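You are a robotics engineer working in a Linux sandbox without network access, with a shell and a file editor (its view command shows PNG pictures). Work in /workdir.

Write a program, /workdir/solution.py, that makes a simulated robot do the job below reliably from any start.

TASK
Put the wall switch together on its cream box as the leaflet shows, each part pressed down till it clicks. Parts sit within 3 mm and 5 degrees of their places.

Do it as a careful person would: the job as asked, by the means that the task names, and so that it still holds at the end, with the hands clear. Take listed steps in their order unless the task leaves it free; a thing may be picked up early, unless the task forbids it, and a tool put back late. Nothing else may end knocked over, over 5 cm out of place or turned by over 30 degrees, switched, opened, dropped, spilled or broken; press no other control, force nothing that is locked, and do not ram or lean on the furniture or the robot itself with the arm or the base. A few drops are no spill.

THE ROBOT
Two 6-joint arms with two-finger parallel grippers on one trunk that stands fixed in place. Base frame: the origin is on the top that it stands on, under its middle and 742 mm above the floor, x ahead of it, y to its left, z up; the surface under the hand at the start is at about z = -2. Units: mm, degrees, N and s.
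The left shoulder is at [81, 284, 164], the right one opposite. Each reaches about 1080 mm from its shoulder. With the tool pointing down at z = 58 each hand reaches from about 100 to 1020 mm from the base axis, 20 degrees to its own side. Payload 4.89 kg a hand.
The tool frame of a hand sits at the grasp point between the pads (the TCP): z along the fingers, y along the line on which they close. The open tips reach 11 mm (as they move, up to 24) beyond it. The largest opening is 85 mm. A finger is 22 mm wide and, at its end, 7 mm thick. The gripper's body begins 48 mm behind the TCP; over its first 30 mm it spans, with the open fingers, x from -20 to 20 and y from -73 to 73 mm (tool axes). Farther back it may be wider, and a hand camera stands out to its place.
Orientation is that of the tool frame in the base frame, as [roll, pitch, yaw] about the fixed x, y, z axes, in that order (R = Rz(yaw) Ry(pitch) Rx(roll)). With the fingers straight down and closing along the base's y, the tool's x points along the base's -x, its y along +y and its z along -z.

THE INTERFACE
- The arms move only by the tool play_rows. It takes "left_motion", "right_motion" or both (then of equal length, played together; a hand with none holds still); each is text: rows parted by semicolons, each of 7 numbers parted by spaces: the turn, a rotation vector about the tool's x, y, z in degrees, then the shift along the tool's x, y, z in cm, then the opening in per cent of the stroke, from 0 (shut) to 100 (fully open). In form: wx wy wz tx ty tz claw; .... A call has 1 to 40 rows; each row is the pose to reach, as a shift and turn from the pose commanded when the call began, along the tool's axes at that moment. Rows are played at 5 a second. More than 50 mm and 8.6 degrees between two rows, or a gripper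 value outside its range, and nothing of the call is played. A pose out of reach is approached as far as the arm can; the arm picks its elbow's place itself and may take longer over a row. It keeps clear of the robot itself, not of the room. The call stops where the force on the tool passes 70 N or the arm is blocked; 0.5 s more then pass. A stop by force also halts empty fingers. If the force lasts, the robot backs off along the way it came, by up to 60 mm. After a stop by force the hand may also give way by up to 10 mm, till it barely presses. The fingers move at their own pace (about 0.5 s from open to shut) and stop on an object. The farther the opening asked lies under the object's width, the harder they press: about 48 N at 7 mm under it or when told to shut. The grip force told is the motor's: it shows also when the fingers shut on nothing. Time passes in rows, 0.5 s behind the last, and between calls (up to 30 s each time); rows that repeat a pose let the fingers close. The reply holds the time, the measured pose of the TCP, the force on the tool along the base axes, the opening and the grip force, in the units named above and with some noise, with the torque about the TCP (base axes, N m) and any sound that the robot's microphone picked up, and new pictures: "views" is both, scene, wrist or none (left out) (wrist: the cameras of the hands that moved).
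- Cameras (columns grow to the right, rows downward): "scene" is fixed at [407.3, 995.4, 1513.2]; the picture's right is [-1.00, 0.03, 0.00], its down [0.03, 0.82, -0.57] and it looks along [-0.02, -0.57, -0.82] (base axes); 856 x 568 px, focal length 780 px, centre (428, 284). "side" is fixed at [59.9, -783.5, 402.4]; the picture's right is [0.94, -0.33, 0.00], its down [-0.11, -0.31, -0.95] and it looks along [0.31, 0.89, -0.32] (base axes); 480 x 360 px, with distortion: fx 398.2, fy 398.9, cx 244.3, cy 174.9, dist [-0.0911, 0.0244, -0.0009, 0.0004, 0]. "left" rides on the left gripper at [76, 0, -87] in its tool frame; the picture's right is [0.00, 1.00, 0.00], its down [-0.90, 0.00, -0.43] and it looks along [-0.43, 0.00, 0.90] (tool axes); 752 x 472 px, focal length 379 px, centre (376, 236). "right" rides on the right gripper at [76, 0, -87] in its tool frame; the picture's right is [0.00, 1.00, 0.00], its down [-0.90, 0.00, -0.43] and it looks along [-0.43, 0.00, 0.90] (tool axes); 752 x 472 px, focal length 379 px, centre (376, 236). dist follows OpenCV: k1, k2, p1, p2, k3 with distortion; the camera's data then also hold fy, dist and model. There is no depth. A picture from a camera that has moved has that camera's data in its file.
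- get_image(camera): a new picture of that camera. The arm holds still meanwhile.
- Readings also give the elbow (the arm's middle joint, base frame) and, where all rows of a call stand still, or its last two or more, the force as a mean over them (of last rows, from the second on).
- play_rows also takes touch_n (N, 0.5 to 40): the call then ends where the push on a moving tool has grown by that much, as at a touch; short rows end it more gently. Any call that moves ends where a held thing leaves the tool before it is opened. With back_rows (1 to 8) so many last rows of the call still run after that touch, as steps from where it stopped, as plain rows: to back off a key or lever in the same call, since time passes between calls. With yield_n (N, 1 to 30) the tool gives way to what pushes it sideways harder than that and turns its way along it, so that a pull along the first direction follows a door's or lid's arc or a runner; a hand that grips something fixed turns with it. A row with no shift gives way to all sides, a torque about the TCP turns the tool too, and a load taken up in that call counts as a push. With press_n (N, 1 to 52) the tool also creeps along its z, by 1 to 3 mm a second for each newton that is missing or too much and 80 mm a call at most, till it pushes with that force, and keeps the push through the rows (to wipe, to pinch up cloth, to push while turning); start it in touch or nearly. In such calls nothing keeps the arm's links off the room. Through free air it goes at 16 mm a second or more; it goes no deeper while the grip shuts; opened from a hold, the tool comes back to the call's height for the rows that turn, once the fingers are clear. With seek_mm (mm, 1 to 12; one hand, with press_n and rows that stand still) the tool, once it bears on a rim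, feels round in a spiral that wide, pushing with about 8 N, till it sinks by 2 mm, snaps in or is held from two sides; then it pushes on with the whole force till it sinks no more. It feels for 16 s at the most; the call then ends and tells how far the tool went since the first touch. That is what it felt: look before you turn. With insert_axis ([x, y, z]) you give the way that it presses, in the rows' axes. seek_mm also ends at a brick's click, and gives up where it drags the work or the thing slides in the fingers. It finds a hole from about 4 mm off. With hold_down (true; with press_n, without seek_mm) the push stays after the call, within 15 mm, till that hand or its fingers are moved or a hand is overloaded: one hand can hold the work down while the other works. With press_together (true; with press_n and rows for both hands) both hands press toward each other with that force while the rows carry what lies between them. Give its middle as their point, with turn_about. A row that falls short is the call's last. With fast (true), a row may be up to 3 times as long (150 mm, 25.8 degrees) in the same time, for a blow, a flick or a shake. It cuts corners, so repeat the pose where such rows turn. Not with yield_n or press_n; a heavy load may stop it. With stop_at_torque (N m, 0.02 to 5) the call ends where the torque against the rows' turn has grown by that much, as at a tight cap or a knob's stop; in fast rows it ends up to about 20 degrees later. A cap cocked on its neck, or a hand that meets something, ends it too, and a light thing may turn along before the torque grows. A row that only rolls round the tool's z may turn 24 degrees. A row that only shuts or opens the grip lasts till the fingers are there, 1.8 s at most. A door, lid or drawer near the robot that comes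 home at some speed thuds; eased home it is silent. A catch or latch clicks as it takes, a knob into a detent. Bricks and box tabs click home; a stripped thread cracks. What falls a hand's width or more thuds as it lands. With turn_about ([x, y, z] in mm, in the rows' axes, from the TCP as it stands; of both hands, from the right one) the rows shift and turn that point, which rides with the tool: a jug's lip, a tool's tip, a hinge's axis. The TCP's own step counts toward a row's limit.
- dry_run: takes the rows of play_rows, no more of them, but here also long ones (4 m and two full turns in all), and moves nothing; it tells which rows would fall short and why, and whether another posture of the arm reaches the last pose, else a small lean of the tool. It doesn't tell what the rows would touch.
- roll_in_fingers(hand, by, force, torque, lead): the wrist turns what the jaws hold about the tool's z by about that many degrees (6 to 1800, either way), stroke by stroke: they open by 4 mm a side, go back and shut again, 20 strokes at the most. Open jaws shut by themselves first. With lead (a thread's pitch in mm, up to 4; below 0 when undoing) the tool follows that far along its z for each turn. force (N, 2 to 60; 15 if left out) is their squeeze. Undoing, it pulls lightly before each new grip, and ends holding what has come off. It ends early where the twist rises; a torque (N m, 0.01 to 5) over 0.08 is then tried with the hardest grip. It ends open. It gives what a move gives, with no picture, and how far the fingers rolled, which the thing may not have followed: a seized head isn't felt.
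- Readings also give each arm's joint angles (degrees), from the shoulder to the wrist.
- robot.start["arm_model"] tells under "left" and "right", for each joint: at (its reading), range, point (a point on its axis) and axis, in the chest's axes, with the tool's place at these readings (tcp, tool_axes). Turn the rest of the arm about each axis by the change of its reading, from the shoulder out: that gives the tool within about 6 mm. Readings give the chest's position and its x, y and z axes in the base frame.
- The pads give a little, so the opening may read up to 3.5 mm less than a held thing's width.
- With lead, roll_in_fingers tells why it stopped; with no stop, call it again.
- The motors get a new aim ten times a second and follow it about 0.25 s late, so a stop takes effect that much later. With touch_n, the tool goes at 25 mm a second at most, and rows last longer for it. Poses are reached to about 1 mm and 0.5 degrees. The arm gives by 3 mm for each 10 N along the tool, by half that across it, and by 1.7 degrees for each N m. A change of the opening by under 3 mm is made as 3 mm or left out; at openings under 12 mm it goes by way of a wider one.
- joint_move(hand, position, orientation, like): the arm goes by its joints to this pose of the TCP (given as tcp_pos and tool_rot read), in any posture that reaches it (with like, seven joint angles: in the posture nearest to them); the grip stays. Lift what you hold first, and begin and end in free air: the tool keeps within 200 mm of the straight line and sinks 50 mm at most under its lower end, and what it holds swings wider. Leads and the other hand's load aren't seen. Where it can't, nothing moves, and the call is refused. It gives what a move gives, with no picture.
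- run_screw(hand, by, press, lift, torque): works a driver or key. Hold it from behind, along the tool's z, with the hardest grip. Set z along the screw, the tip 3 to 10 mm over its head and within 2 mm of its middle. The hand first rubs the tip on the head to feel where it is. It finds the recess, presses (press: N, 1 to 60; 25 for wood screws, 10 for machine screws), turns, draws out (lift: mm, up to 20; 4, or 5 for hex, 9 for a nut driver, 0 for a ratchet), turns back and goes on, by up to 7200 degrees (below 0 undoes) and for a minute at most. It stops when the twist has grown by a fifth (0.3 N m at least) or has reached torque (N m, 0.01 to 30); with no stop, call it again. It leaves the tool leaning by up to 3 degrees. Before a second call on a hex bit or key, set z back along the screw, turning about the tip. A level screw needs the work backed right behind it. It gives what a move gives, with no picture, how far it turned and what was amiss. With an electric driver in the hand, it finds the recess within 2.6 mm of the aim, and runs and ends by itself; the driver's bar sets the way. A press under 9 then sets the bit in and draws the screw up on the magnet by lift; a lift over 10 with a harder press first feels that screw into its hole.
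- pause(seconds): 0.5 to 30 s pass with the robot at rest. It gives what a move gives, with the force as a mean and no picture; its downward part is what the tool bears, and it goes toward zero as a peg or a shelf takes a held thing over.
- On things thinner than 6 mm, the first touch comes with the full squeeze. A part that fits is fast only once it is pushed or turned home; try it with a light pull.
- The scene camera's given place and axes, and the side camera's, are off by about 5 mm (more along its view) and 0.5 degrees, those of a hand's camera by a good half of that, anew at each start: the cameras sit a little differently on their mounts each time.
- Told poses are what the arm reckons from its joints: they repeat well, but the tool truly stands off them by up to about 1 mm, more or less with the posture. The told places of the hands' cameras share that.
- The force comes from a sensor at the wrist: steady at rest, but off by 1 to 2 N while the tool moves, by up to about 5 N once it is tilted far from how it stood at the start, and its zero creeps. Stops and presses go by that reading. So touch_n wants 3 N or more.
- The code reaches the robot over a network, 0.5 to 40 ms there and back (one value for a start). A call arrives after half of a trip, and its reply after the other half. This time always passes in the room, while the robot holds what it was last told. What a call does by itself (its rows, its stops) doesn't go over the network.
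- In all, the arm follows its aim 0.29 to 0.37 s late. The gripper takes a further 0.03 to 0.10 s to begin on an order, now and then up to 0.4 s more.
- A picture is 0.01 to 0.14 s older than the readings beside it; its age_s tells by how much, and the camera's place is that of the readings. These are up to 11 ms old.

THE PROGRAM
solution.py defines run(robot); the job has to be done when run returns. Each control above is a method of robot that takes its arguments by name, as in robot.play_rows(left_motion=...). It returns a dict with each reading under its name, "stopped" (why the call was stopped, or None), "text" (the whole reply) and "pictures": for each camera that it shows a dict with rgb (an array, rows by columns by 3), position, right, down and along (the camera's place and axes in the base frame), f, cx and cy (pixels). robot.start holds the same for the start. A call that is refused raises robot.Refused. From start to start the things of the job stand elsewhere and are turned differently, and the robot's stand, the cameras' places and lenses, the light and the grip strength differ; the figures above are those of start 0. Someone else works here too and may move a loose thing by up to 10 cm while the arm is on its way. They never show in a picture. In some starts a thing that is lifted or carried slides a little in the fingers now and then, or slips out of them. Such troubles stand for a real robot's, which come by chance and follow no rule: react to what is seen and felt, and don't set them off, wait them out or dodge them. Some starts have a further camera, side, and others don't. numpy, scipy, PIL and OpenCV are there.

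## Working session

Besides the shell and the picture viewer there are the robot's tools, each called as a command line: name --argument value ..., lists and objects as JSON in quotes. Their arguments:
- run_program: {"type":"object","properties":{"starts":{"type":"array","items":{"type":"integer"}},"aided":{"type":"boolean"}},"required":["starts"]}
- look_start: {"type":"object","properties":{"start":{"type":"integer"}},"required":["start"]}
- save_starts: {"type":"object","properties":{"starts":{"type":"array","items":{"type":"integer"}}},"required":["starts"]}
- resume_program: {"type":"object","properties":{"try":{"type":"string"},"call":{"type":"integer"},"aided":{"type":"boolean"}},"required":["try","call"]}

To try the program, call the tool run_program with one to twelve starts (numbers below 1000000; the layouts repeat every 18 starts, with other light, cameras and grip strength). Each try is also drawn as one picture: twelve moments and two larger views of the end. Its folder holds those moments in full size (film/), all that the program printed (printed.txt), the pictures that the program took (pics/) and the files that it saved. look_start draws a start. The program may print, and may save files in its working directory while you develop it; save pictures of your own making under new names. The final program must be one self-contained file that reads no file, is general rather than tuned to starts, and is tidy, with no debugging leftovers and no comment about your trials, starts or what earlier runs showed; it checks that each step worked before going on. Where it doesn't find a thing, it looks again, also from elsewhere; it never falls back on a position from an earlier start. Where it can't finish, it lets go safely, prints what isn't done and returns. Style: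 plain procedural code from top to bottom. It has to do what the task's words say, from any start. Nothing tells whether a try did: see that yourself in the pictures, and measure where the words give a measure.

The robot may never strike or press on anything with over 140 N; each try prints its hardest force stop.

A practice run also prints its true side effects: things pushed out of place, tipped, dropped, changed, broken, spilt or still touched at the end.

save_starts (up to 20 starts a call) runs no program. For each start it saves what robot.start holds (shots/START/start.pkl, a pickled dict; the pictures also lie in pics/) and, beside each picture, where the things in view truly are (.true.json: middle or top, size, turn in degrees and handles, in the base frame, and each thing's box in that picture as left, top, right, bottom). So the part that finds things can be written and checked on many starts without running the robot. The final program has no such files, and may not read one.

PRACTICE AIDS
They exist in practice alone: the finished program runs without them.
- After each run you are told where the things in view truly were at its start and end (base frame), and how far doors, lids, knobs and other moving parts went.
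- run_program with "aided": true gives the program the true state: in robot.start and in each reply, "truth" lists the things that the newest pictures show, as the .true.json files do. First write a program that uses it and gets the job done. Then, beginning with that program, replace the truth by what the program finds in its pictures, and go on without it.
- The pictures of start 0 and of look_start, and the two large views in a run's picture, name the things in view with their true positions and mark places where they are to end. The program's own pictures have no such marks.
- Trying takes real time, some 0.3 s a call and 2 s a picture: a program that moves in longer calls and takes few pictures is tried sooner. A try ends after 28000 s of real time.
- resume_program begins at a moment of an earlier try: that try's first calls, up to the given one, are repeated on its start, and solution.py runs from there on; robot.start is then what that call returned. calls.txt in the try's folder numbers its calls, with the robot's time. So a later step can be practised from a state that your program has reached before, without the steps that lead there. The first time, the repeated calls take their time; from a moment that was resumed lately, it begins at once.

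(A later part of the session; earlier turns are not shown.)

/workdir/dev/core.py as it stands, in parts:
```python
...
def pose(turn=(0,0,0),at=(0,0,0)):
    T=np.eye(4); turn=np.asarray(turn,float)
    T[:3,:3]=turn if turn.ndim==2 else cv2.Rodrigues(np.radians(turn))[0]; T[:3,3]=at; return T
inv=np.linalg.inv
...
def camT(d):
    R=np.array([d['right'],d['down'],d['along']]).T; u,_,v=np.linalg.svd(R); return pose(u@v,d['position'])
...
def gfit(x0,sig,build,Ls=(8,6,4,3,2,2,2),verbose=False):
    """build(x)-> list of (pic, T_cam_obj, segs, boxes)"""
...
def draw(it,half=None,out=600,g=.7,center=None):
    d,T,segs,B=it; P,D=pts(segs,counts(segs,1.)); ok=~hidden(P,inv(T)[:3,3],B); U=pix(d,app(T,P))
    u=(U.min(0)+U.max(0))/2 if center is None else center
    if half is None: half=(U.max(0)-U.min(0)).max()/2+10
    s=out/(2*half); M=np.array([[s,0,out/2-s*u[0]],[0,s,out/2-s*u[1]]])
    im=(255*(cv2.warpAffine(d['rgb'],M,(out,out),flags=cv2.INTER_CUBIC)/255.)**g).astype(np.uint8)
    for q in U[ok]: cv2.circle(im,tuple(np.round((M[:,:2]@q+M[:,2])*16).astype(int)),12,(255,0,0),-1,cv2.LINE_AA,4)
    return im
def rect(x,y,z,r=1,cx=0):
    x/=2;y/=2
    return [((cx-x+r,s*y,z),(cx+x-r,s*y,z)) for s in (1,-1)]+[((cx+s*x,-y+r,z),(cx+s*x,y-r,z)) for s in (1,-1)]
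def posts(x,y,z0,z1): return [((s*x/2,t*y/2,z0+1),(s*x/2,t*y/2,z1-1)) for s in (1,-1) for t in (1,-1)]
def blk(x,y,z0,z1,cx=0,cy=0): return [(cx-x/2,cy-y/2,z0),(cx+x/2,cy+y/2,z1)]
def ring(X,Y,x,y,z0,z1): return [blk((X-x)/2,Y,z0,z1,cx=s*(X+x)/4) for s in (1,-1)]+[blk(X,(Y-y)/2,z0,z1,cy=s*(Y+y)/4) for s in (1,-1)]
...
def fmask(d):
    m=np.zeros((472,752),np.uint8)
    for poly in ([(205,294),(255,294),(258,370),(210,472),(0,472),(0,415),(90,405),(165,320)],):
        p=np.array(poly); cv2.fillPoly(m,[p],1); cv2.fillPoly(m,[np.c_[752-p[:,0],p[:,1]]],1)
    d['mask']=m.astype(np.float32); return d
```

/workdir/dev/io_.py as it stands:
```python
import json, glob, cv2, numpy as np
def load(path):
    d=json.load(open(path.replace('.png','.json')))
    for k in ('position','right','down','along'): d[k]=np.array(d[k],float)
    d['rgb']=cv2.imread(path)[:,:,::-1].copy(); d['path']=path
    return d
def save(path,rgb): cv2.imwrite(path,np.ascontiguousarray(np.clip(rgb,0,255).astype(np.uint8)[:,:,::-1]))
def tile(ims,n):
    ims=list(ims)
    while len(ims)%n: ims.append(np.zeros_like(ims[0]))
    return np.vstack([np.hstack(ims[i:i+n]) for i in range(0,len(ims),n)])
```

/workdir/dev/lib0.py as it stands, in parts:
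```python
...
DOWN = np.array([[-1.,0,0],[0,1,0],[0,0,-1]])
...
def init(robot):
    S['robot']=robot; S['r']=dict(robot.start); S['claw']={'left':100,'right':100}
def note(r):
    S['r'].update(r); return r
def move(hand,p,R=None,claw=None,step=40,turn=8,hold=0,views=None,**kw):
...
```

View /workdir/dev/m1.png

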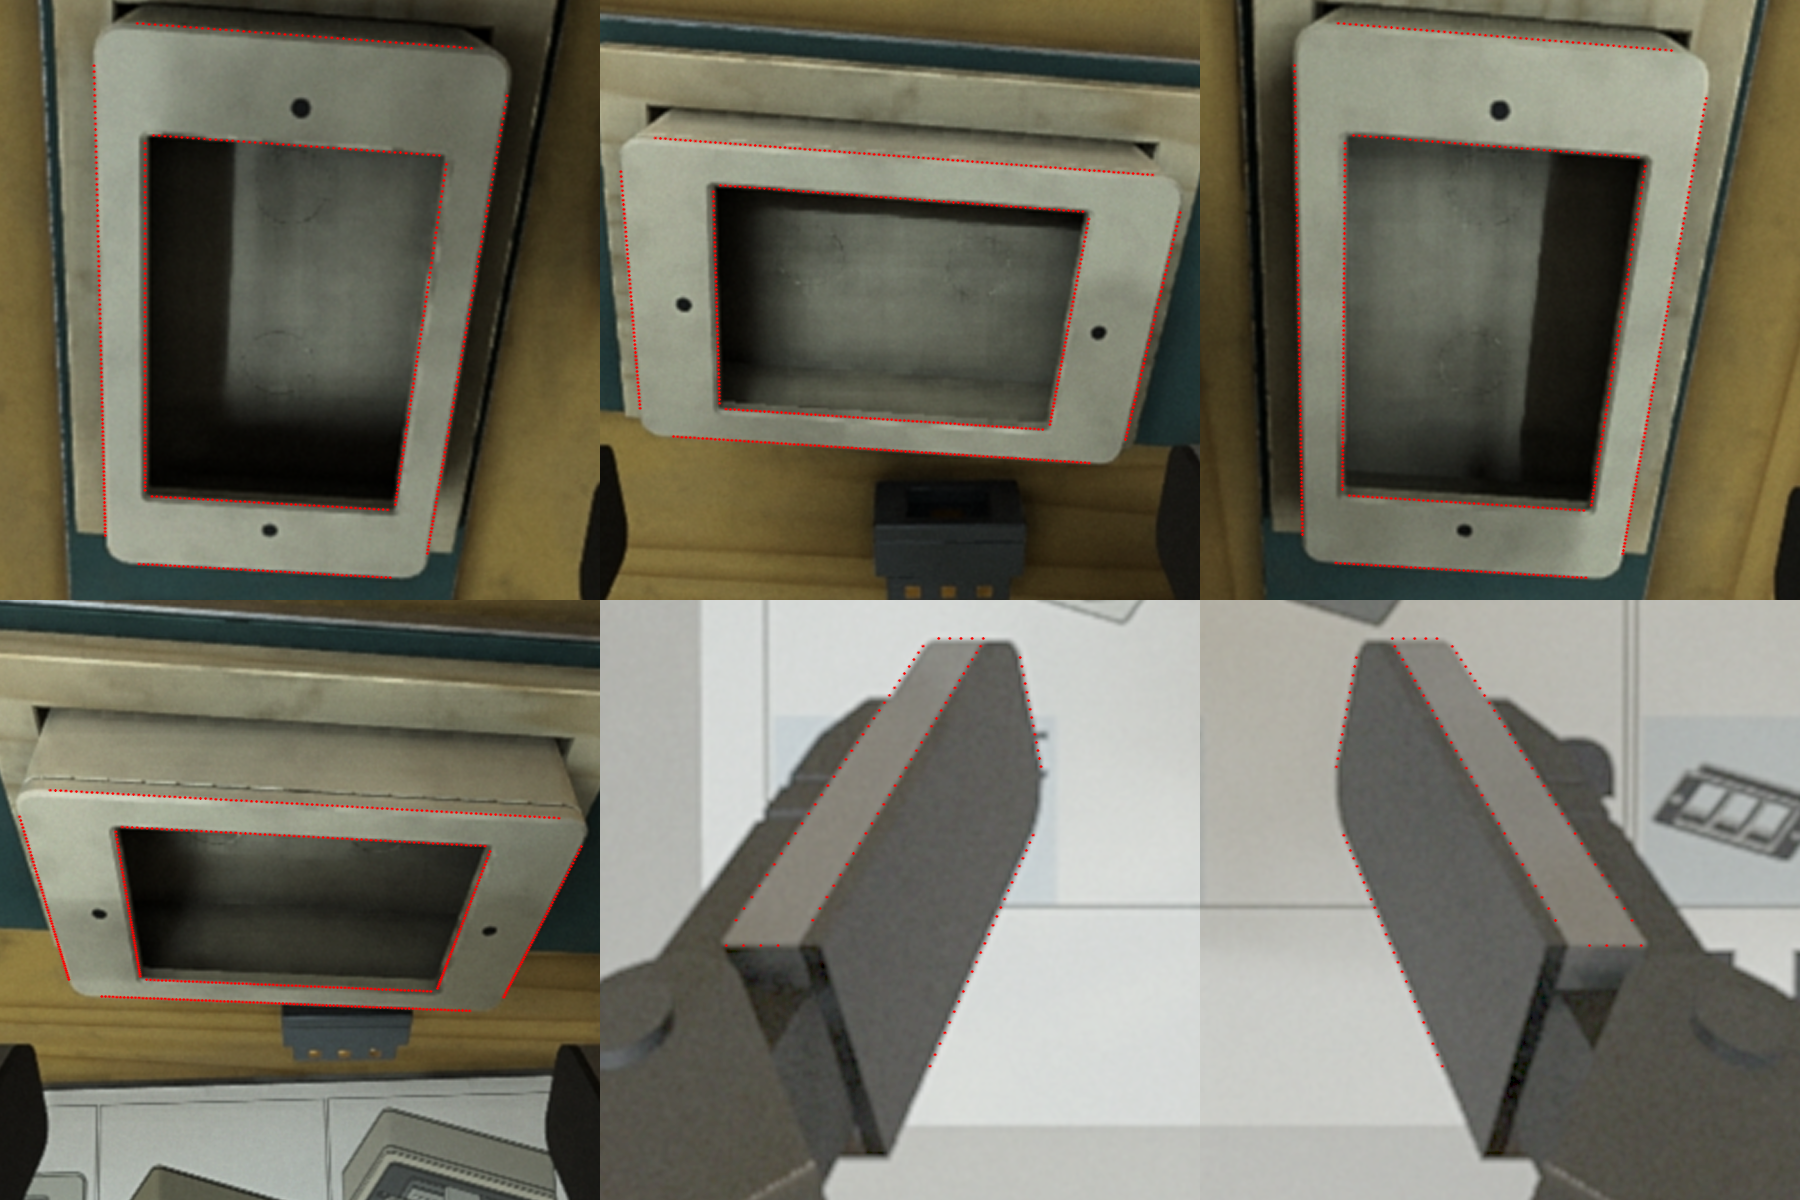

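```bash
cd /workdir; cat > dev/cal2.py <<'EOF'
from core import *
P='runs/003_start0/pics/%03d_left.png'; P2='runs/002_start0/pics/%03d_left.png'
E=pose([.23,.02,-.02],[1.53,-1.08,-1.34])
def fitpart(V,T0,model,g0,gs,Ls=(10,8,6,5,4,3,2,2,2)):
    def build(x):
        T=T0@pose(x[:3],x[3:6]); s,b=model(x[6:])
        return [(d,inv(camT(d)@E)@T,s,b) for d in V]
    x,rms,_=gfit([0]*6+g0,[3]*6+list(np.array(gs)*.3),build,Ls=Ls)
    x,rms,_=gfit(x,[3]*6+gs,build,Ls=(4,3,3,2,2,2))
    T=T0@pose(x[:3],x[3:6]); print(T[:3,3],Rotation.from_matrix(T[:3,:3]).as_euler('xyz',degrees=True),x[6:],rms); print(T[:3,:3].round(3).tolist())
    return build(x)
def mech(g):
    X,Y,x0,y0,x2,y2,zb,z1,z2,zt,rx,ry=g
    s=rect(x0,y0,zb)+posts(x0,y0,zb,z1)+rect(X,Y,z1)+posts(X,Y,z1,z2)+rect(X,Y,z2)+posts(x2,y2,z2,zt)+rect(x2,y2,zt)+rect(rx,ry,zt)
    return s,[blk(x0,y0,zb,z1+1),blk(X,Y,z1,z2),blk(x2,y2,z2-1,zt)]
def outl(g):
    X,Y,x0,y0,zb,z1,zt,sp,zs,hs=g
    s=rect(x0,y0,zb)+posts(x0,y0,zb,z1)+rect(X,Y,z1)+posts(X,Y,z1,zt)+rect(X,Y,zt)
    for k in (-1,0,1):
        for t in (-1,1): s+=[((x0/2,k*sp+t*hs,zs-1.5),(x0/2,k*sp+t*hs,zs+1.5)),((x0/2,k*sp-1.5,zs+t*hs),(x0/2,k*sp+1.5,zs+t*hs))]
    return s,[blk(x0,y0,zb,z1+1),blk(X,Y,z1,zt)]
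def frame(g):
    X,Y,x,y,sx,sy,zf,zb,dx,zd,ix,iy=g
    s=rect(X,Y,8,5)+rect(X,Y,zf,5)+rect(x,y,8)+rect(sx,sy,zb,2)+rect(ix,iy,zb,2)+[((t*dx,-20,z),(t*dx,20,z)) for t in (1,-1) for z in (zd,zb)]
    return s,ring(X,Y,x,y,zf,8)+ring(sx,sy,ix,iy,zb,7)+[blk(1,46,zb,zd,cx=t*dx) for t in (1,-1)]
if __name__=='__main__':
    L=lambda P,ids:[fmask(load(P%i)) for i in ids]
    A=fitpart(L(P,(47,48,49,51,61,56))+L(P2,(15,16)),pose([0,0,96],[302,222,17])@pose([0,90,0])@pose([0,0,180]),mech,[22,45,19,37,20.5,43.5,-16,-4,10,16,12,24],[1,1,1,1,1,1,1,1,1,.01,2,2])
    B=fitpart(L(P,(54,56,58,51))+L(P2,(18,19)),pose([0,-16,0],[197,208,16])@pose([0,0,158])@pose([0,90,0])@pose([0,0,180]),outl,[22,45,19,37,-19.5,-7.5,19.5,11,-13.5,2.2],[1,1,1,1,1,1,.01,1,1,1],Ls=(14,14,12,10,8,6,5,4,3,2,2))
    C=fitpart(L(P,(61,62,63,65,51,49))+L(P2,(15,16)),pose([0,0,-21],[296,321,14]),frame,[104,58,72,48,76,52,6,-8,12,6,70,46],[1,1,2,2,2,2,1,1,1,1,2,2])
    save('dev/m1.png',tile([draw(A[i],out=480) for i in range(4)]+[draw(B[i],g=1.2,out=480) for i in (0,1,2,4)]+[draw(C[i],g=.5,out=480) for i in (0,2,3,7)],4))
EOF
time python3 dev/cal2.py
```

```text
[302.12 221.56  17.14] [-30.33 -89.62 -56.42] [ 22.    44.86  19.15  37.84  20.7   44.04 -15.96  -3.62   9.3   16.    13.83  25.18] 0.27432320857041637
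[[0.004, 0.998, -0.057], [-0.006, 0.057, 0.998], [1.0, -0.003, 0.006]]
[196.94 207.98  17.  ] [158.17 -72.56 174.68] [ 21.65  44.67  18.82  37.76 -19.72  -8.01  19.5   11.03 -14.36   2.14] 0.2943181226782243
[[-0.298, 0.439, -0.847], [0.028, 0.891, 0.452], [0.954, 0.111, -0.278]]
[296.   320.49  13.84] [  0.03   0.13 -20.76] [103.9   57.79  70.62  45.71  76.29  52.38   7.99  -6.96  12.02   6.51  70.79  45.78] 0.2643162477921998
[[0.935, 0.355, 0.002], [-0.355, 0.935, -0.001], [-0.002, 0.001, 1.0]]
real	0m4.752s
user	0m7.409s
sys	0m0.211s
```

View /workdir/dev/m1.png

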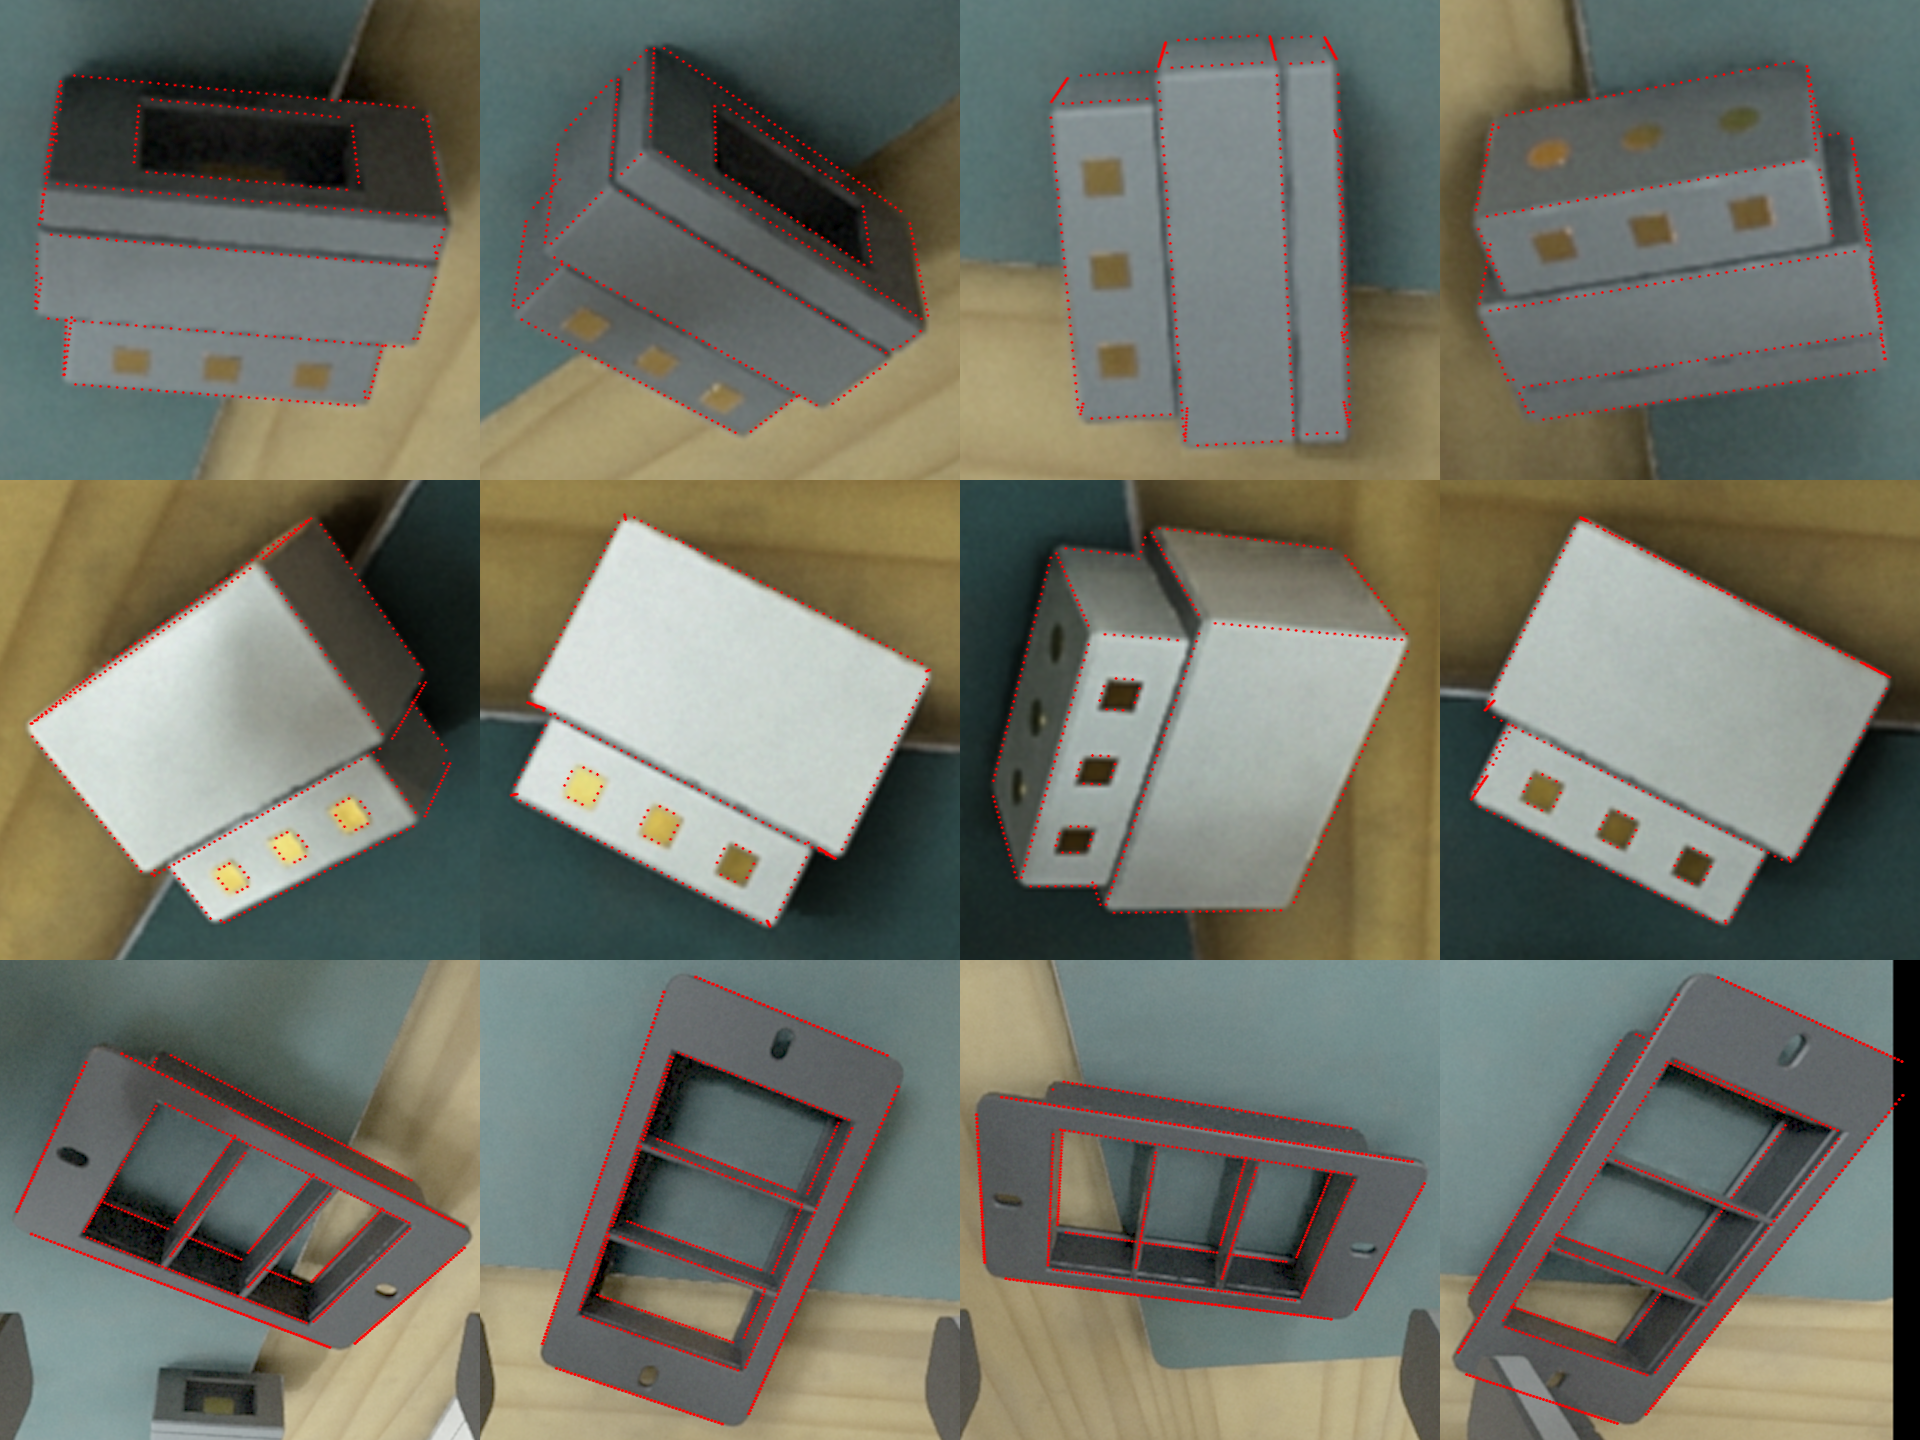

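```bash
cd /workdir
cat dev/lib0.py > solution.py; cat >> solution.py <<'EOF'
def run(robot):
    init(robot)
    p,R=pose('right'); move('right',[p[0],p[1],360],DOWN); r=move('right',[330,-300,330],DOWN)
    p,R=pose('left'); move('left',[p[0],p[1],360],DOWN); move('left',[280,150,360],DOWN)
    move('left',[245,65,110],DOWN,claw=0)
    def go(t,**k):
        r=note(robot.play_rows(left_motion=t,**k)); print(t[:40],k,r['left_tcp_pos'],r['left_tool_rot'],r['left_ft_force'],r['clock'],r['stopped']); return r
    def extra(r): print('    ',[l for l in r['text'].split('\n') if not l.startswith(('left_','right_','chest','clock','left joints'))], [k for k in r if not k.startswith(('left_','right_','chest','clock','left joints'))])
    for i in range(2):
        r=robot.pause(seconds=0.5); print('pause',r['left_tcp_pos'],r['left_tool_rot'])
    for i in range(3): go('0 0 0 0 0 0 0')
    for i in range(8): go('0 0 0 0.02 0 0 0')
    for i in range(6): go('0 0 0 -0.02 0 0 0')
    for i in range(3): go('0 0 0 0 0 1 0'); go('0 0 0 0 0 -1 0')
    for i in range(4): go('0 0 0.2 0 0 0 0')
    move('left',[241,16,75],DOWN,claw=0)
    r=go('; '.join('0 0 0 0 0 %.2f 0'%(0.1*k) for k in range(1,20)),touch_n=4); extra(r)
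    r=go('0 0 0 0 0 0 0;0 0 0 0 0 0 0;0 0 0 0 0 0 0'); extra(r)
    r=go('; '.join(['0 0 0 0 0 0 0']*8),press_n=40); extra(r)
    r=go('0 0 0 0 0 0 0;0 0 0 0 0 0 0;0 0 0 0 0 0 0'); extra(r)
    r=go('0 0 0 0 0 -0.5 0'); r=go('0 0 0 0 0 -0.5 0'); r=go('0 0 0 0 0 -0.5 0')
    r=go('0 0 0 0 0 3 0',touch_n=4); extra(r)
    r=go('0 0 0 0 0 0.2 0');r=go('0 0 0 0 0 0.2 0');r=go('0 0 0 0 0 0.2 0')
    r=go('0 0 0 0 0 -1 0'); r=go('0 0 0 0 0 -3 0')
EOF
```

```text
(no output)
```

run_program --starts '[0]'

```text
start 0: the program ran to its end; ended at 49 s after 48 calls; force stops 0; side effects: none; picture: runs/004_start0/film.png
truly, at the start (base frame, mm): support frame middle [296.0, 321.0, 14.0], turned -21.0 degrees; switch mechanism middle [339.0, 81.0, 9.0], turned 1.0 degrees; switch mechanism middle [302.0, 222.0, 17.0], turned -75.0 degrees; slim outlet insert middle [197.0, 208.0, 16.0], turned 176.0 degrees; rocker key middle [288.0, -65.0, 12.0], turned 112.0 degrees; rocker key middle [214.0, -103.0, 12.0], turned -94.0 degrees; cover plate middle [260.0, -251.0, 14.0], turned 14.0 degrees; wall switch leaflet middle [499.0, 81.0, 130.0], turned -87.0 degrees
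truly, at the end (base frame, mm): support frame middle [296.0, 321.0, 14.0], turned -21.0 degrees; switch mechanism middle [339.0, 81.0, 9.0], turned 1.0 degrees; switch mechanism middle [302.0, 221.0, 17.0], turned -75.0 degrees; slim outlet insert middle [197.0, 208.0, 16.0], turned 176.0 degrees; rocker key middle [288.0, -65.0, 12.0], turned 112.0 degrees; rocker key middle [214.0, -103.0, 12.0], turned -94.0 degrees; cover plate middle [260.0, -251.0, 14.0], turned 14.0 degrees; surface box middle [245.0, 65.0, 24.0], turned -94.0 degrees; wall switch board middle [245.0, 65.0, 7.0], turned -94.0 degrees; wall switch leaflet middle [499.0, 81.0, 130.0], turned -87.0 degrees
6] [0.1, 0.6, -0.1] 31.3 None
0 0 0.2 0 0 0 0 {} [244.5, 63.5, 110.7] [-179.6, -0.3, 179.6] [0.1, 0.6, -0.1] 32.1 None
0 0 0.2 0 0 0 0 {} [244.5, 63.5, 110.7] [-179.6, -0.3, 179.1] [0.0, 0.3, -0.1] 32.9 None
move left [241  16  75] err [-0.4  0.7 -0.3] [-0.5 -0.2 -0.2] None [48.5, 5.2, 0.0, 128.3, 133.2, 90.5, 48.7] t 33.9
0 0 0 0 0 0.10 0; 0 0 0 0 0 0.20 0; 0 0  {'touch_n': 4} [240.7, 16.9, 65.7] [179.7, 0.2, -179.8] [0.0, 0.5, 0.7] 36.7 stopped in row 12 (left hand): the force on the tool changed by as much as was asked; the commanded pose now lies on the row's line, as far along as the tool got
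     ["stopped in row 12 (left hand): the force on the tool changed by as much as was asked; the commanded pose now lies on the row's line, as far along as the tool got"] ['stopped', 'text', 'stopped in row 12 (left hand)', 'pictures']
0 0 0 0 0 0 0;0 0 0 0 0 0 0;0 0 0 0 0 0  {} [240.7, 16.9, 65.7] [179.7, 0.2, -179.8] [-0.2, 0.5, 0.5] 37.9 None
     [] ['stopped', 'text', 'pictures']
0 0 0 0 0 0 0; 0 0 0 0 0 0 0; 0 0 0 0 0  {'press_n': 40} [240.8, 16.9, 65.5] [179.7, 0.1, -179.8] [-7.1, 9.2, 39.0] 40.1 None
     [] ['stopped', 'text', 'pictures']
0 0 0 0 0 0 0;0 0 0 0 0 0 0;0 0 0 0 0 0  {} [240.8, 16.9, 65.5] [179.7, 0.1, -179.8] [-6.9, 9.0, 39.0] 41.3 None
     [] ['stopped', 'text', 'pictures']
0 0 0 0 0 -0.5 0 {} [240.8, 16.9, 65.5] [179.7, 0.1, -179.8] [-4.9, 6.8, 28.2] 42.1 None
0 0 0 0 0 -0.5 0 {} [240.8, 16.9, 65.6] [179.7, 0.1, -179.8] [-2.7, 3.7, 14.6] 42.9 None
0 0 0 0 0 -0.5 0 {} [240.8, 16.9, 65.7] [179.7, 0.2, -179.8] [-0.1, 0.2, 1.1] 43.7 None
0 0 0 0 0 3 0 {'touch_n': 4} [240.8, 16.9, 65.7] [179.7, 0.2, -179.8] [0.0, 0.1, 0.9] 44.7 stopped in row 1 (left hand): the force on the tool changed by as much as was asked; the commanded pose now lies on the row's line, as far along as the tool got
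     ["stopped in row 1 (left hand): the force on the tool changed by as much as was asked; the commanded pose now lies on the row's line, as far along as the tool got"] ['stopped', 'text', 'stopped in row 1 (left hand)', 'pictures']
0 0 0 0 0 0.2 0 {} [240.8, 16.9, 65.6] [179.7, 0.2, -179.8] [-0.8, 1.3, 5.8] 45.5 None
0 0 0 0 0 0.2 0 {} [240.8, 16.9, 65.6] [179.7, 0.1, -179.8] [-1.8, 2.7, 11.5] 46.3 None
0 0 0 0 0 0.2 0 {} [240.8, 16.9, 65.6] [179.7, 0.1, -179.8] [-2.9, 3.9, 17.2] 47.1 None
0 0 0 0 0 -1 0 {} [240.9, 16.8, 69.4] [179.7, 0.2, -179.8] [-0.5, 0.0, 0.1] 47.9 None
0 0 0 0 0 -3 0 {} [241.2, 16.6, 99.8] [179.7, 0.3, -179.8] [-0.6, 0.0, -0.3] 48.7 None
```

```bash
cd /workdir; tail -n +5 runs/004_start0/printed.txt | head -32 | cut -c1-110
```

```text
move left [245  65 110] err [-0.6 -0.8  1.5] [ 0.2  0.3 -0.1] None [42.8, -5.1, 0.0, 131.7, 126.5, 89.6, 42.9]
pause [244.5, 64.3, 111.6] [-179.6, -0.3, -179.9]
pause [244.5, 64.3, 111.6] [-179.6, -0.3, -179.9]
0 0 0 0 0 0 0 {} [244.5, 64.3, 111.6] [-179.6, -0.3, -179.9] [-0.4, 0.6, 0.2] 12.1 None
0 0 0 0 0 0 0 {} [244.5, 64.3, 111.6] [-179.6, -0.3, -179.9] [-0.4, 0.6, 0.1] 12.8 None
0 0 0 0 0 0 0 {} [244.5, 64.3, 111.6] [-179.6, -0.3, -179.9] [-0.4, 0.5, 0.0] 13.7 None
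0 0 0 0.02 0 0 0 {} [244.5, 64.3, 111.6] [-179.6, -0.3, -179.9] [-0.3, 0.5, 0.0] 14.4 None
0 0 0 0.02 0 0 0 {} [244.5, 64.3, 111.6] [-179.6, -0.3, -179.9] [-0.4, 0.6, 0.2] 15.3 None
0 0 0 0.02 0 0 0 {} [244.5, 64.3, 111.6] [-179.6, -0.3, -179.9] [-0.2, 0.6, 0.1] 16.1 None
0 0 0 0.02 0 0 0 {} [244.5, 64.3, 111.6] [-179.6, -0.3, -179.9] [-0.4, 0.7, 0.2] 16.9 None
0 0 0 0.02 0 0 0 {} [243.3, 64.5, 110.5] [-179.6, -0.2, -179.9] [-0.1, 0.6, 0.1] 17.7 None
0 0 0 0.02 0 0 0 {} [243.3, 64.5, 110.6] [-179.6, -0.3, -179.9] [-0.1, 0.6, 0.2] 18.5 None
0 0 0 0.02 0 0 0 {} [243.3, 64.5, 110.5] [-179.6, -0.3, -179.9] [-0.1, 0.5, 0.3] 19.3 None
0 0 0 0.02 0 0 0 {} [243.3, 64.5, 110.6] [-179.6, -0.3, -179.9] [-0.2, 0.8, 0.3] 20.1 None
0 0 0 -0.02 0 0 0 {} [243.3, 64.5, 110.5] [-179.6, -0.3, -179.9] [-0.1, 0.7, 0.1] 20.9 None
0 0 0 -0.02 0 0 0 {} [243.3, 64.5, 110.6] [-179.6, -0.3, -179.9] [-0.1, 0.8, 0.3] 21.7 None
0 0 0 -0.02 0 0 0 {} [243.3, 64.5, 110.6] [-179.6, -0.3, -179.9] [-0.2, 0.8, 0.1] 22.5 None
0 0 0 -0.02 0 0 0 {} [243.3, 64.5, 110.6] [-179.6, -0.3, -179.9] [-0.1, 0.7, 0.4] 23.3 None
0 0 0 -0.02 0 0 0 {} [244.4, 64.6, 110.6] [-179.6, -0.3, -179.9] [0.0, 0.5, 0.4] 24.1 None
0 0 0 -0.02 0 0 0 {} [244.4, 64.6, 110.5] [-179.6, -0.3, -179.9] [-0.2, 0.5, 0.3] 24.9 None
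0 0 0 0 0 1 0 {} [244.5, 64.3, 100.9] [-179.6, -0.3, -179.9] [0.0, 0.1, 0.2] 25.7 None
0 0 0 0 0 -1 0 {} [244.4, 64.4, 111.0] [-179.6, -0.2, -179.9] [0.1, 0.3, -0.2] 26.5 None
0 0 0 0 0 1 0 {} [244.5, 64.3, 100.6] [-179.7, -0.3, -179.9] [0.2, 0.3, 0.1] 27.3 None
0 0 0 0 0 -1 0 {} [244.5, 64.6, 110.7] [-179.6, -0.2, -179.9] [0.0, 0.1, -0.2] 28.1 None
0 0 0 0 0 1 0 {} [244.6, 64.4, 101.1] [-179.6, -0.3, -179.9] [-0.4, 0.3, 0.3] 28.9 None
0 0 0 0 0 -1 0 {} [244.6, 64.4, 110.8] [-179.6, -0.2, -179.9] [-0.1, 0.4, -0.3] 29.7 None
0 0 0.2 0 0 0 0 {} [244.5, 64.4, 110.6] [-179.6, -0.3, -179.9] [0.0, 0.3, -0.2] 30.5 None
0 0 0.2 0 0 0 0 {} [244.5, 63.5, 110.7] [-179.6, -0.3, 179.6] [0.1, 0.6, -0.1] 31.3 None
0 0 0.2 0 0 0 0 {} [244.5, 63.5, 110.7] [-179.6, -0.3, 179.6] [0.1, 0.6, -0.1] 32.1 None
0 0 0.2 0 0 0 0 {} [244.5, 63.5, 110.7] [-179.6, -0.3, 179.1] [0.0, 0.3, -0.1] 32.9 None
move left [241  16  75] err [-0.4  0.7 -0.3] [-0.5 -0.2 -0.2] None [48.5, 5.2, 0.0, 128.3, 133.2, 90.5, 48.7] 
0 0 0 0 0 0.10 0; 0 0 0 0 0 0.20 0; 0 0  {'touch_n': 4} [240.7, 16.9, 65.7] [179.7, 0.2, -179.8] [0.0, 0.5, 0.
```

```bash
cd /workdir
mkdir -p dev/src; cat > dev/src/10_geometry.py <<'EOF'
"""Puts the wall switch together: frame, two mechanisms, outlet, two rockers, cover.

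Lengths are in mm, angles in degrees, poses are 4 x 4 matrices in the base frame.
"""
import itertools

import cv2
import numpy as np
from scipy import ndimage
from scipy.spatial.transform import Rotation

# ---------------------------------------------------------------- geometry

UP = np.array([0.0, 0.0, 1.0])
SIDES = (1, -1)
inv = np.linalg.inv
norm = np.linalg.norm


def pose(turn=(0, 0, 0), at=(0, 0, 0)):
    """A pose from a rotation (vector or matrix) and a position."""
    turn = np.asarray(turn, float)
    result = np.eye(4)
    result[:3, :3] = turn if turn.ndim == 2 else cv2.Rodrigues(np.radians(turn))[0]
    result[:3, 3] = at
    return result


def yawed(angle, at=(0, 0, 0)):
    return pose((0, 0, angle), at)


def shifted(place, by):
    return pose(at=by) @ place


def apply(place, points):
    return np.asarray(points, float) @ place[:3, :3].T + place[:3, 3]


def turn_of(place):
    return Rotation.from_matrix(place[:3, :3]).as_rotvec(degrees=True)


def yaw_of(place):
    return np.degrees(np.arctan2(place[1, 0], place[0, 0]))


def angle_between(a, b):
    return np.degrees(np.arccos(np.clip(np.dot(a, b), -1, 1)))


def apart(a, b):
    """Distance and angle between two poses."""
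    cosine = (np.sum(a[:3, :3] * b[:3, :3]) - 1) / 2
    return norm(a[:3, 3] - b[:3, 3]), np.degrees(np.arccos(np.clip(cosine, -1, 1)))


def line(start, end, step=40.0, turn_step=8.0):
    """Poses along the straight way from start (left out) to end."""
    distance, angle = apart(start, end)
    count = max(1, int(np.ceil(max(distance / step, angle / turn_step))))
    turn, shift = turn_of(inv(start) @ end), end[:3, 3] - start[:3, 3]
    return [shifted(start @ pose(turn * k / count), shift * k / count) for k in range(1, count + 1)]


def grid(*axes):
    return np.array(list(itertools.product(*axes)), float)


def block(size_x, size_y, low, high, x=0.0, y=0.0):
    """An upright cuboid as its two extreme corners."""
    return [(x - size_x / 2, y - size_y / 2, low), (x + size_x / 2, y + size_y / 2, high)]


def block_skin(corners, spacing):
    """Points spread over a cuboid's surface."""
    low, high = np.array(corners, float)
    points = grid(*[np.linspace(a, b, int(np.ceil((b - a) / spacing)) + 1) for a, b in zip(low, high)])
    return points[(np.isclose(points, low) | np.isclose(points, high)).any(1)]


def block_distance(points, place, corners):
    """Signed distance of points from a cuboid that stands at place."""
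    low, high = np.asarray(corners, float)
    beyond = np.abs((points - place[:3, 3]) @ place[:3, :3] - (low + high) / 2) - (high - low) / 2
    return norm(np.maximum(beyond, 0), axis=1) + np.minimum(beyond.max(1), 0)


EOF
cat > dev/src/40_arm.py <<'EOF'
# ---------------------------------------------------------------- the arms

HANDS = {"left": 1, "right": -1}
OTHER = {"left": "right", "right": "left"}
SHOULDER = np.array([60.0, 420.0, 164.0])
UPPER_ARM, FOREARM, WRIST_ASIDE, WRIST_LINK, TOOL_LENGTH = 425.0, 392.0, 134.0, 100.0, 242.1
JOINT_LOW = np.array([-120, -85, 12, -50, 22, -170])
JOINT_HIGH = np.array([130, 100, 156, 235, 158, 170])
PARKED = np.array([25.0, -38, 88, 50, 90, 25])
DOWN = pose((0, 180, 0))
OPEN = 85.2


def arm_axes(hand, heading):
    """The arm's pivot, the level direction it points in, and the direction of its offset."""
    side = HANDS[hand]
    cos, sin = np.cos(heading), np.sin(heading)
    return SHOULDER * (1, side, 1), np.array([cos, -side * sin, 0]), np.array([-sin, -side * cos, 0])


def arm_forward(hand, joints):
    """The tool's pose at these joint angles, and the links as (start, end, radius)."""
    q = np.radians(joints)
    pivot, ahead, aside = arm_axes(hand, q[0])
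    elbow = pivot + UPPER_ARM * (np.sin(q[1]) * ahead + np.cos(q[1]) * UP)
    wrist = elbow + FOREARM * (np.sin(q[1] + q[2]) * ahead + np.cos(q[1] + q[2]) * UP)
    dip = q[1] + q[2] - q[3]
    link = np.cos(dip) * ahead - np.sin(dip) * UP
    tool_z = np.cos(q[4]) * aside - np.sin(q[4]) * (np.sin(dip) * ahead + np.cos(dip) * UP)
    tool_x = -np.cos(q[5]) * link + HANDS[hand] * np.sin(q[5]) * np.cross(tool_z, link)
    bend = wrist + WRIST_ASIDE * aside
    flange = bend + WRIST_LINK * link
    tool = pose(np.column_stack([tool_x, np.cross(tool_z, tool_x), tool_z]), flange + TOOL_LENGTH * tool_z)
    links = [(pivot - 120 * UP, pivot + 10 * UP, 68), (pivot, pivot + 150 * aside, 66),
             (pivot + 138 * aside, elbow + 138 * aside, 58), (elbow + 150 * aside, elbow, 64),
             (elbow, wrist, 46), (wrist - 10 * aside, bend, 48), (bend - 15 * link, flange, 48),
             (flange - 20 * tool_z, flange + 130 * tool_z, 44)]
    return tool, links


def arm_inverse(hand, tool):
    """The joint angles for a tool pose, elbow up, or None if it is out of easy reach."""
    side = HANDS[hand]
    tool_x, tool_z = tool[:3, 0], tool[:3, 2]
    flange = tool[:3, 3] - TOOL_LENGTH * tool_z - SHOULDER * (1, side, 1)
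    radius = np.hypot(flange[0], flange[1])
    if radius < WRIST_ASIDE + 20:
        return None
    heading = np.arctan2(-side * flange[1], flange[0]) - np.arcsin(WRIST_ASIDE / radius)
    _, ahead, aside = arm_axes(hand, heading)
    dip = np.arctan2(-tool_z @ ahead, -tool_z[2])
    link = np.cos(dip) * ahead - np.sin(dip) * UP
    wrist = flange - WRIST_LINK * link
    out, height = wrist @ ahead, wrist[2]
    cosine = (out ** 2 + height ** 2 - UPPER_ARM ** 2 - FOREARM ** 2) / (2 * UPPER_ARM * FOREARM)
    if abs(cosine) > 1:
        return None
    elbow = np.arccos(cosine)
    lift = np.arctan2(out, height) - np.arctan2(FOREARM * np.sin(elbow), UPPER_ARM + FOREARM * cosine)
    roll = np.arctan2(-side * tool[:3, 1] @ link, -tool_x @ link)
    joints = np.degrees([heading, lift, elbow, lift + elbow - dip, np.arccos(tool_z @ aside), roll])
    return joints if ((joints > JOINT_LOW) & (joints < JOINT_HIGH)).all() else None


def swing(hand, start, end):
    """Tool poses along the way on which all joints turn evenly from start to end."""
    count = int(np.abs((end - start) * (1, 1, 1, 0.5, 0.5, 0.25)).max()) + 2
    fine = [arm_forward(hand, start + (end - start) * k / count)[0] for k in range(count + 1)]
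    poses = [fine[0]]
    for before, here in zip(fine[1:], fine[2:]):
        distance, angle = apart(poses[-1], here)
        if distance > 44 or angle > 8:
            poses.append(before)
    return poses[1:] + [fine[-1]]


def measured(job, hand):
    reading = job["reading"]
    turn = Rotation.from_euler("xyz", reading[hand + "_tool_rot"], degrees=True)
    return pose(turn.as_matrix(), reading[hand + "_tcp_pos"])


def play(job, hand, poses, width=None, **options):
    """Moves a hand through poses and keeps track of its commanded pose. Returns the last reply."""
    if width is not None:
        job["width"][hand] = width
    claw = np.clip(100 * job["width"][hand] / OPEN, 0, 100)
    rows = [job["aim"][hand]]
    for place in poses:
        rows += line(rows[-1], place, 46, 8.3)
    while len(rows) > 1:
        count = 1
        while count < min(40, len(rows) - 1) and apart(rows[0], rows[count])[1] < 150:
            count += 1
        steps = [inv(rows[0]) @ row for row in rows[1:count + 1]]
        text = "; ".join(" ".join("%.4f" % v for v in (*turn_of(s), *s[:3, 3] / 10, claw)) for s in steps)
        reply = job["robot"].play_rows(**{hand + "_motion": text}, **options)
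        job["reading"] = reply
        job["aim"][hand] = rows[count]
        rows = rows[count:]
    return reply


EOF
cat > dev/exp_survey.py <<'EOF'
import pickle
def run(robot):
    job={"robot":robot,"reading":robot.start,"width":dict(left=OPEN,right=OPEN),"aim":{}}
    for h in HANDS:
        job["aim"][h]=measured(job,h)
    def go(h,T,**k):
        r=play(job,h,swing(h,arm_inverse(h,job["aim"][h]),arm_inverse(h,T))+[T],**k)
        e=apart(T,measured(job,h))
        if e[0]>2 or r['stopped']: print('ERR',h,T[:3,3].round(),np.round(e,1),r['stopped'])
        return r
    for h in HANDS:
        T=job["aim"][h].copy(); T[2,3]=max(T[2,3],330); play(job,h,[T])
        go(h,pose(at=(270,330*HANDS[h],340))@DOWN)
    go('right',arm_forward('right',PARKED)[0])
    T=[]
    for h in HANDS:
        for x,y in ((300,400),(220,290),(300,180),(220,60)):
            R=pose((0,25,0))@DOWN
            r=go(h,pose(at=np.array([x,y*HANDS[h],350])-apply(R,(76,0,-87)))@R,views='wrist'); T.append(r['truth'])
        if h=='left': go(h,arm_forward(h,PARKED)[0])
    pickle.dump(T,open('truth.pkl','wb'))
EOF
cat dev/src/10*.py dev/src/40*.py dev/exp_survey.py > solution.py
python3 -c "
from solution import *
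import pickle
for s in (0,3,8):
    d=pickle.load(open(f'shots/{s}/start.pkl','rb'))
    for h in HANDS:
        T=measured({'reading':d},h); q=arm_inverse(h,T); print(q.round(1),d[h+'_joint angles'],np.round(apart(T,arm_forward(h,q)[0]),3))
T=pose(at=(227,47,103.5))@yawed(45)@pose((0,-25,0))@DOWN; q=arm_inverse('left',T); print(q.round(1),'want 60.9, 4.9, 125.2, 123.0, 114.1, 107.2',apart(T,arm_forward('left',q)[0]))
p=pickle.load(open('shots/0/start.pkl','rb'))['pictures']['scene']
ray=lambda u,v:p['along']+p['right']*(u-428)/p['f']+p['down']*(v-284)/p['f']
atz=lambda u,v,z:(p['position']+ray(u,v)*(z-p['position'][2])/ray(u,v)[2]).round()
print('wall',atz(228,567,-2),atz(275,330,-2))
for z in (700,800,900,1000): print(atz(113,259,z),atz(305,265,z))
"
```

```text
[ -8.7   1.7 101.2 103.   90.   -8.7] [-8.7, 1.8, 0.0, 101.2, 103.0, 90.0, -8.6] [0. 0.]
[ 11.2  17.9  82.2 100.2  90.   11.1] [11.2, 17.9, 0.0, 82.3, 100.2, 90.0, 11.2] [0. 0.]
[-44.3  -5.  104.9  99.9  89.9 -44.3] [-44.3, -5.0, 0.0, 104.9, 99.9, 89.8, -44.4] [0. 0.]
[34.8 14.6 83.  97.7 90.1 34.6] [34.7, 14.6, 0.0, 83.1, 97.7, 90.0, 34.6] [0. 0.]
[37.8  3.7 85.2 88.9 90.  37.8] [37.8, 3.7, 0.0, 85.2, 88.9, 90.0, 37.8] [0. 0.]
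[-72.9  -9.  103.6  94.5  90.  -72.9] [-72.8, -9.0, 0.0, 103.6, 94.6, 90.0, -72.9] [0. 0.]
[ 60.9   4.8 125.2 122.7 114.  107.4] want 60.9, 4.9, 125.2, 123.0, 114.1, 107.2 (np.float64(1.803155319699033e-13), np.float64(0.0))
wall [771. 589.  -2.] [723.  69.  -2.]
[795. 384. 700.] [546. 401. 700.]
[747. 459. 800.] [529. 475. 800.]
[699. 534. 900.] [512. 548. 900.]
[ 652.  609. 1000.] [ 495.  621. 1000.]
```

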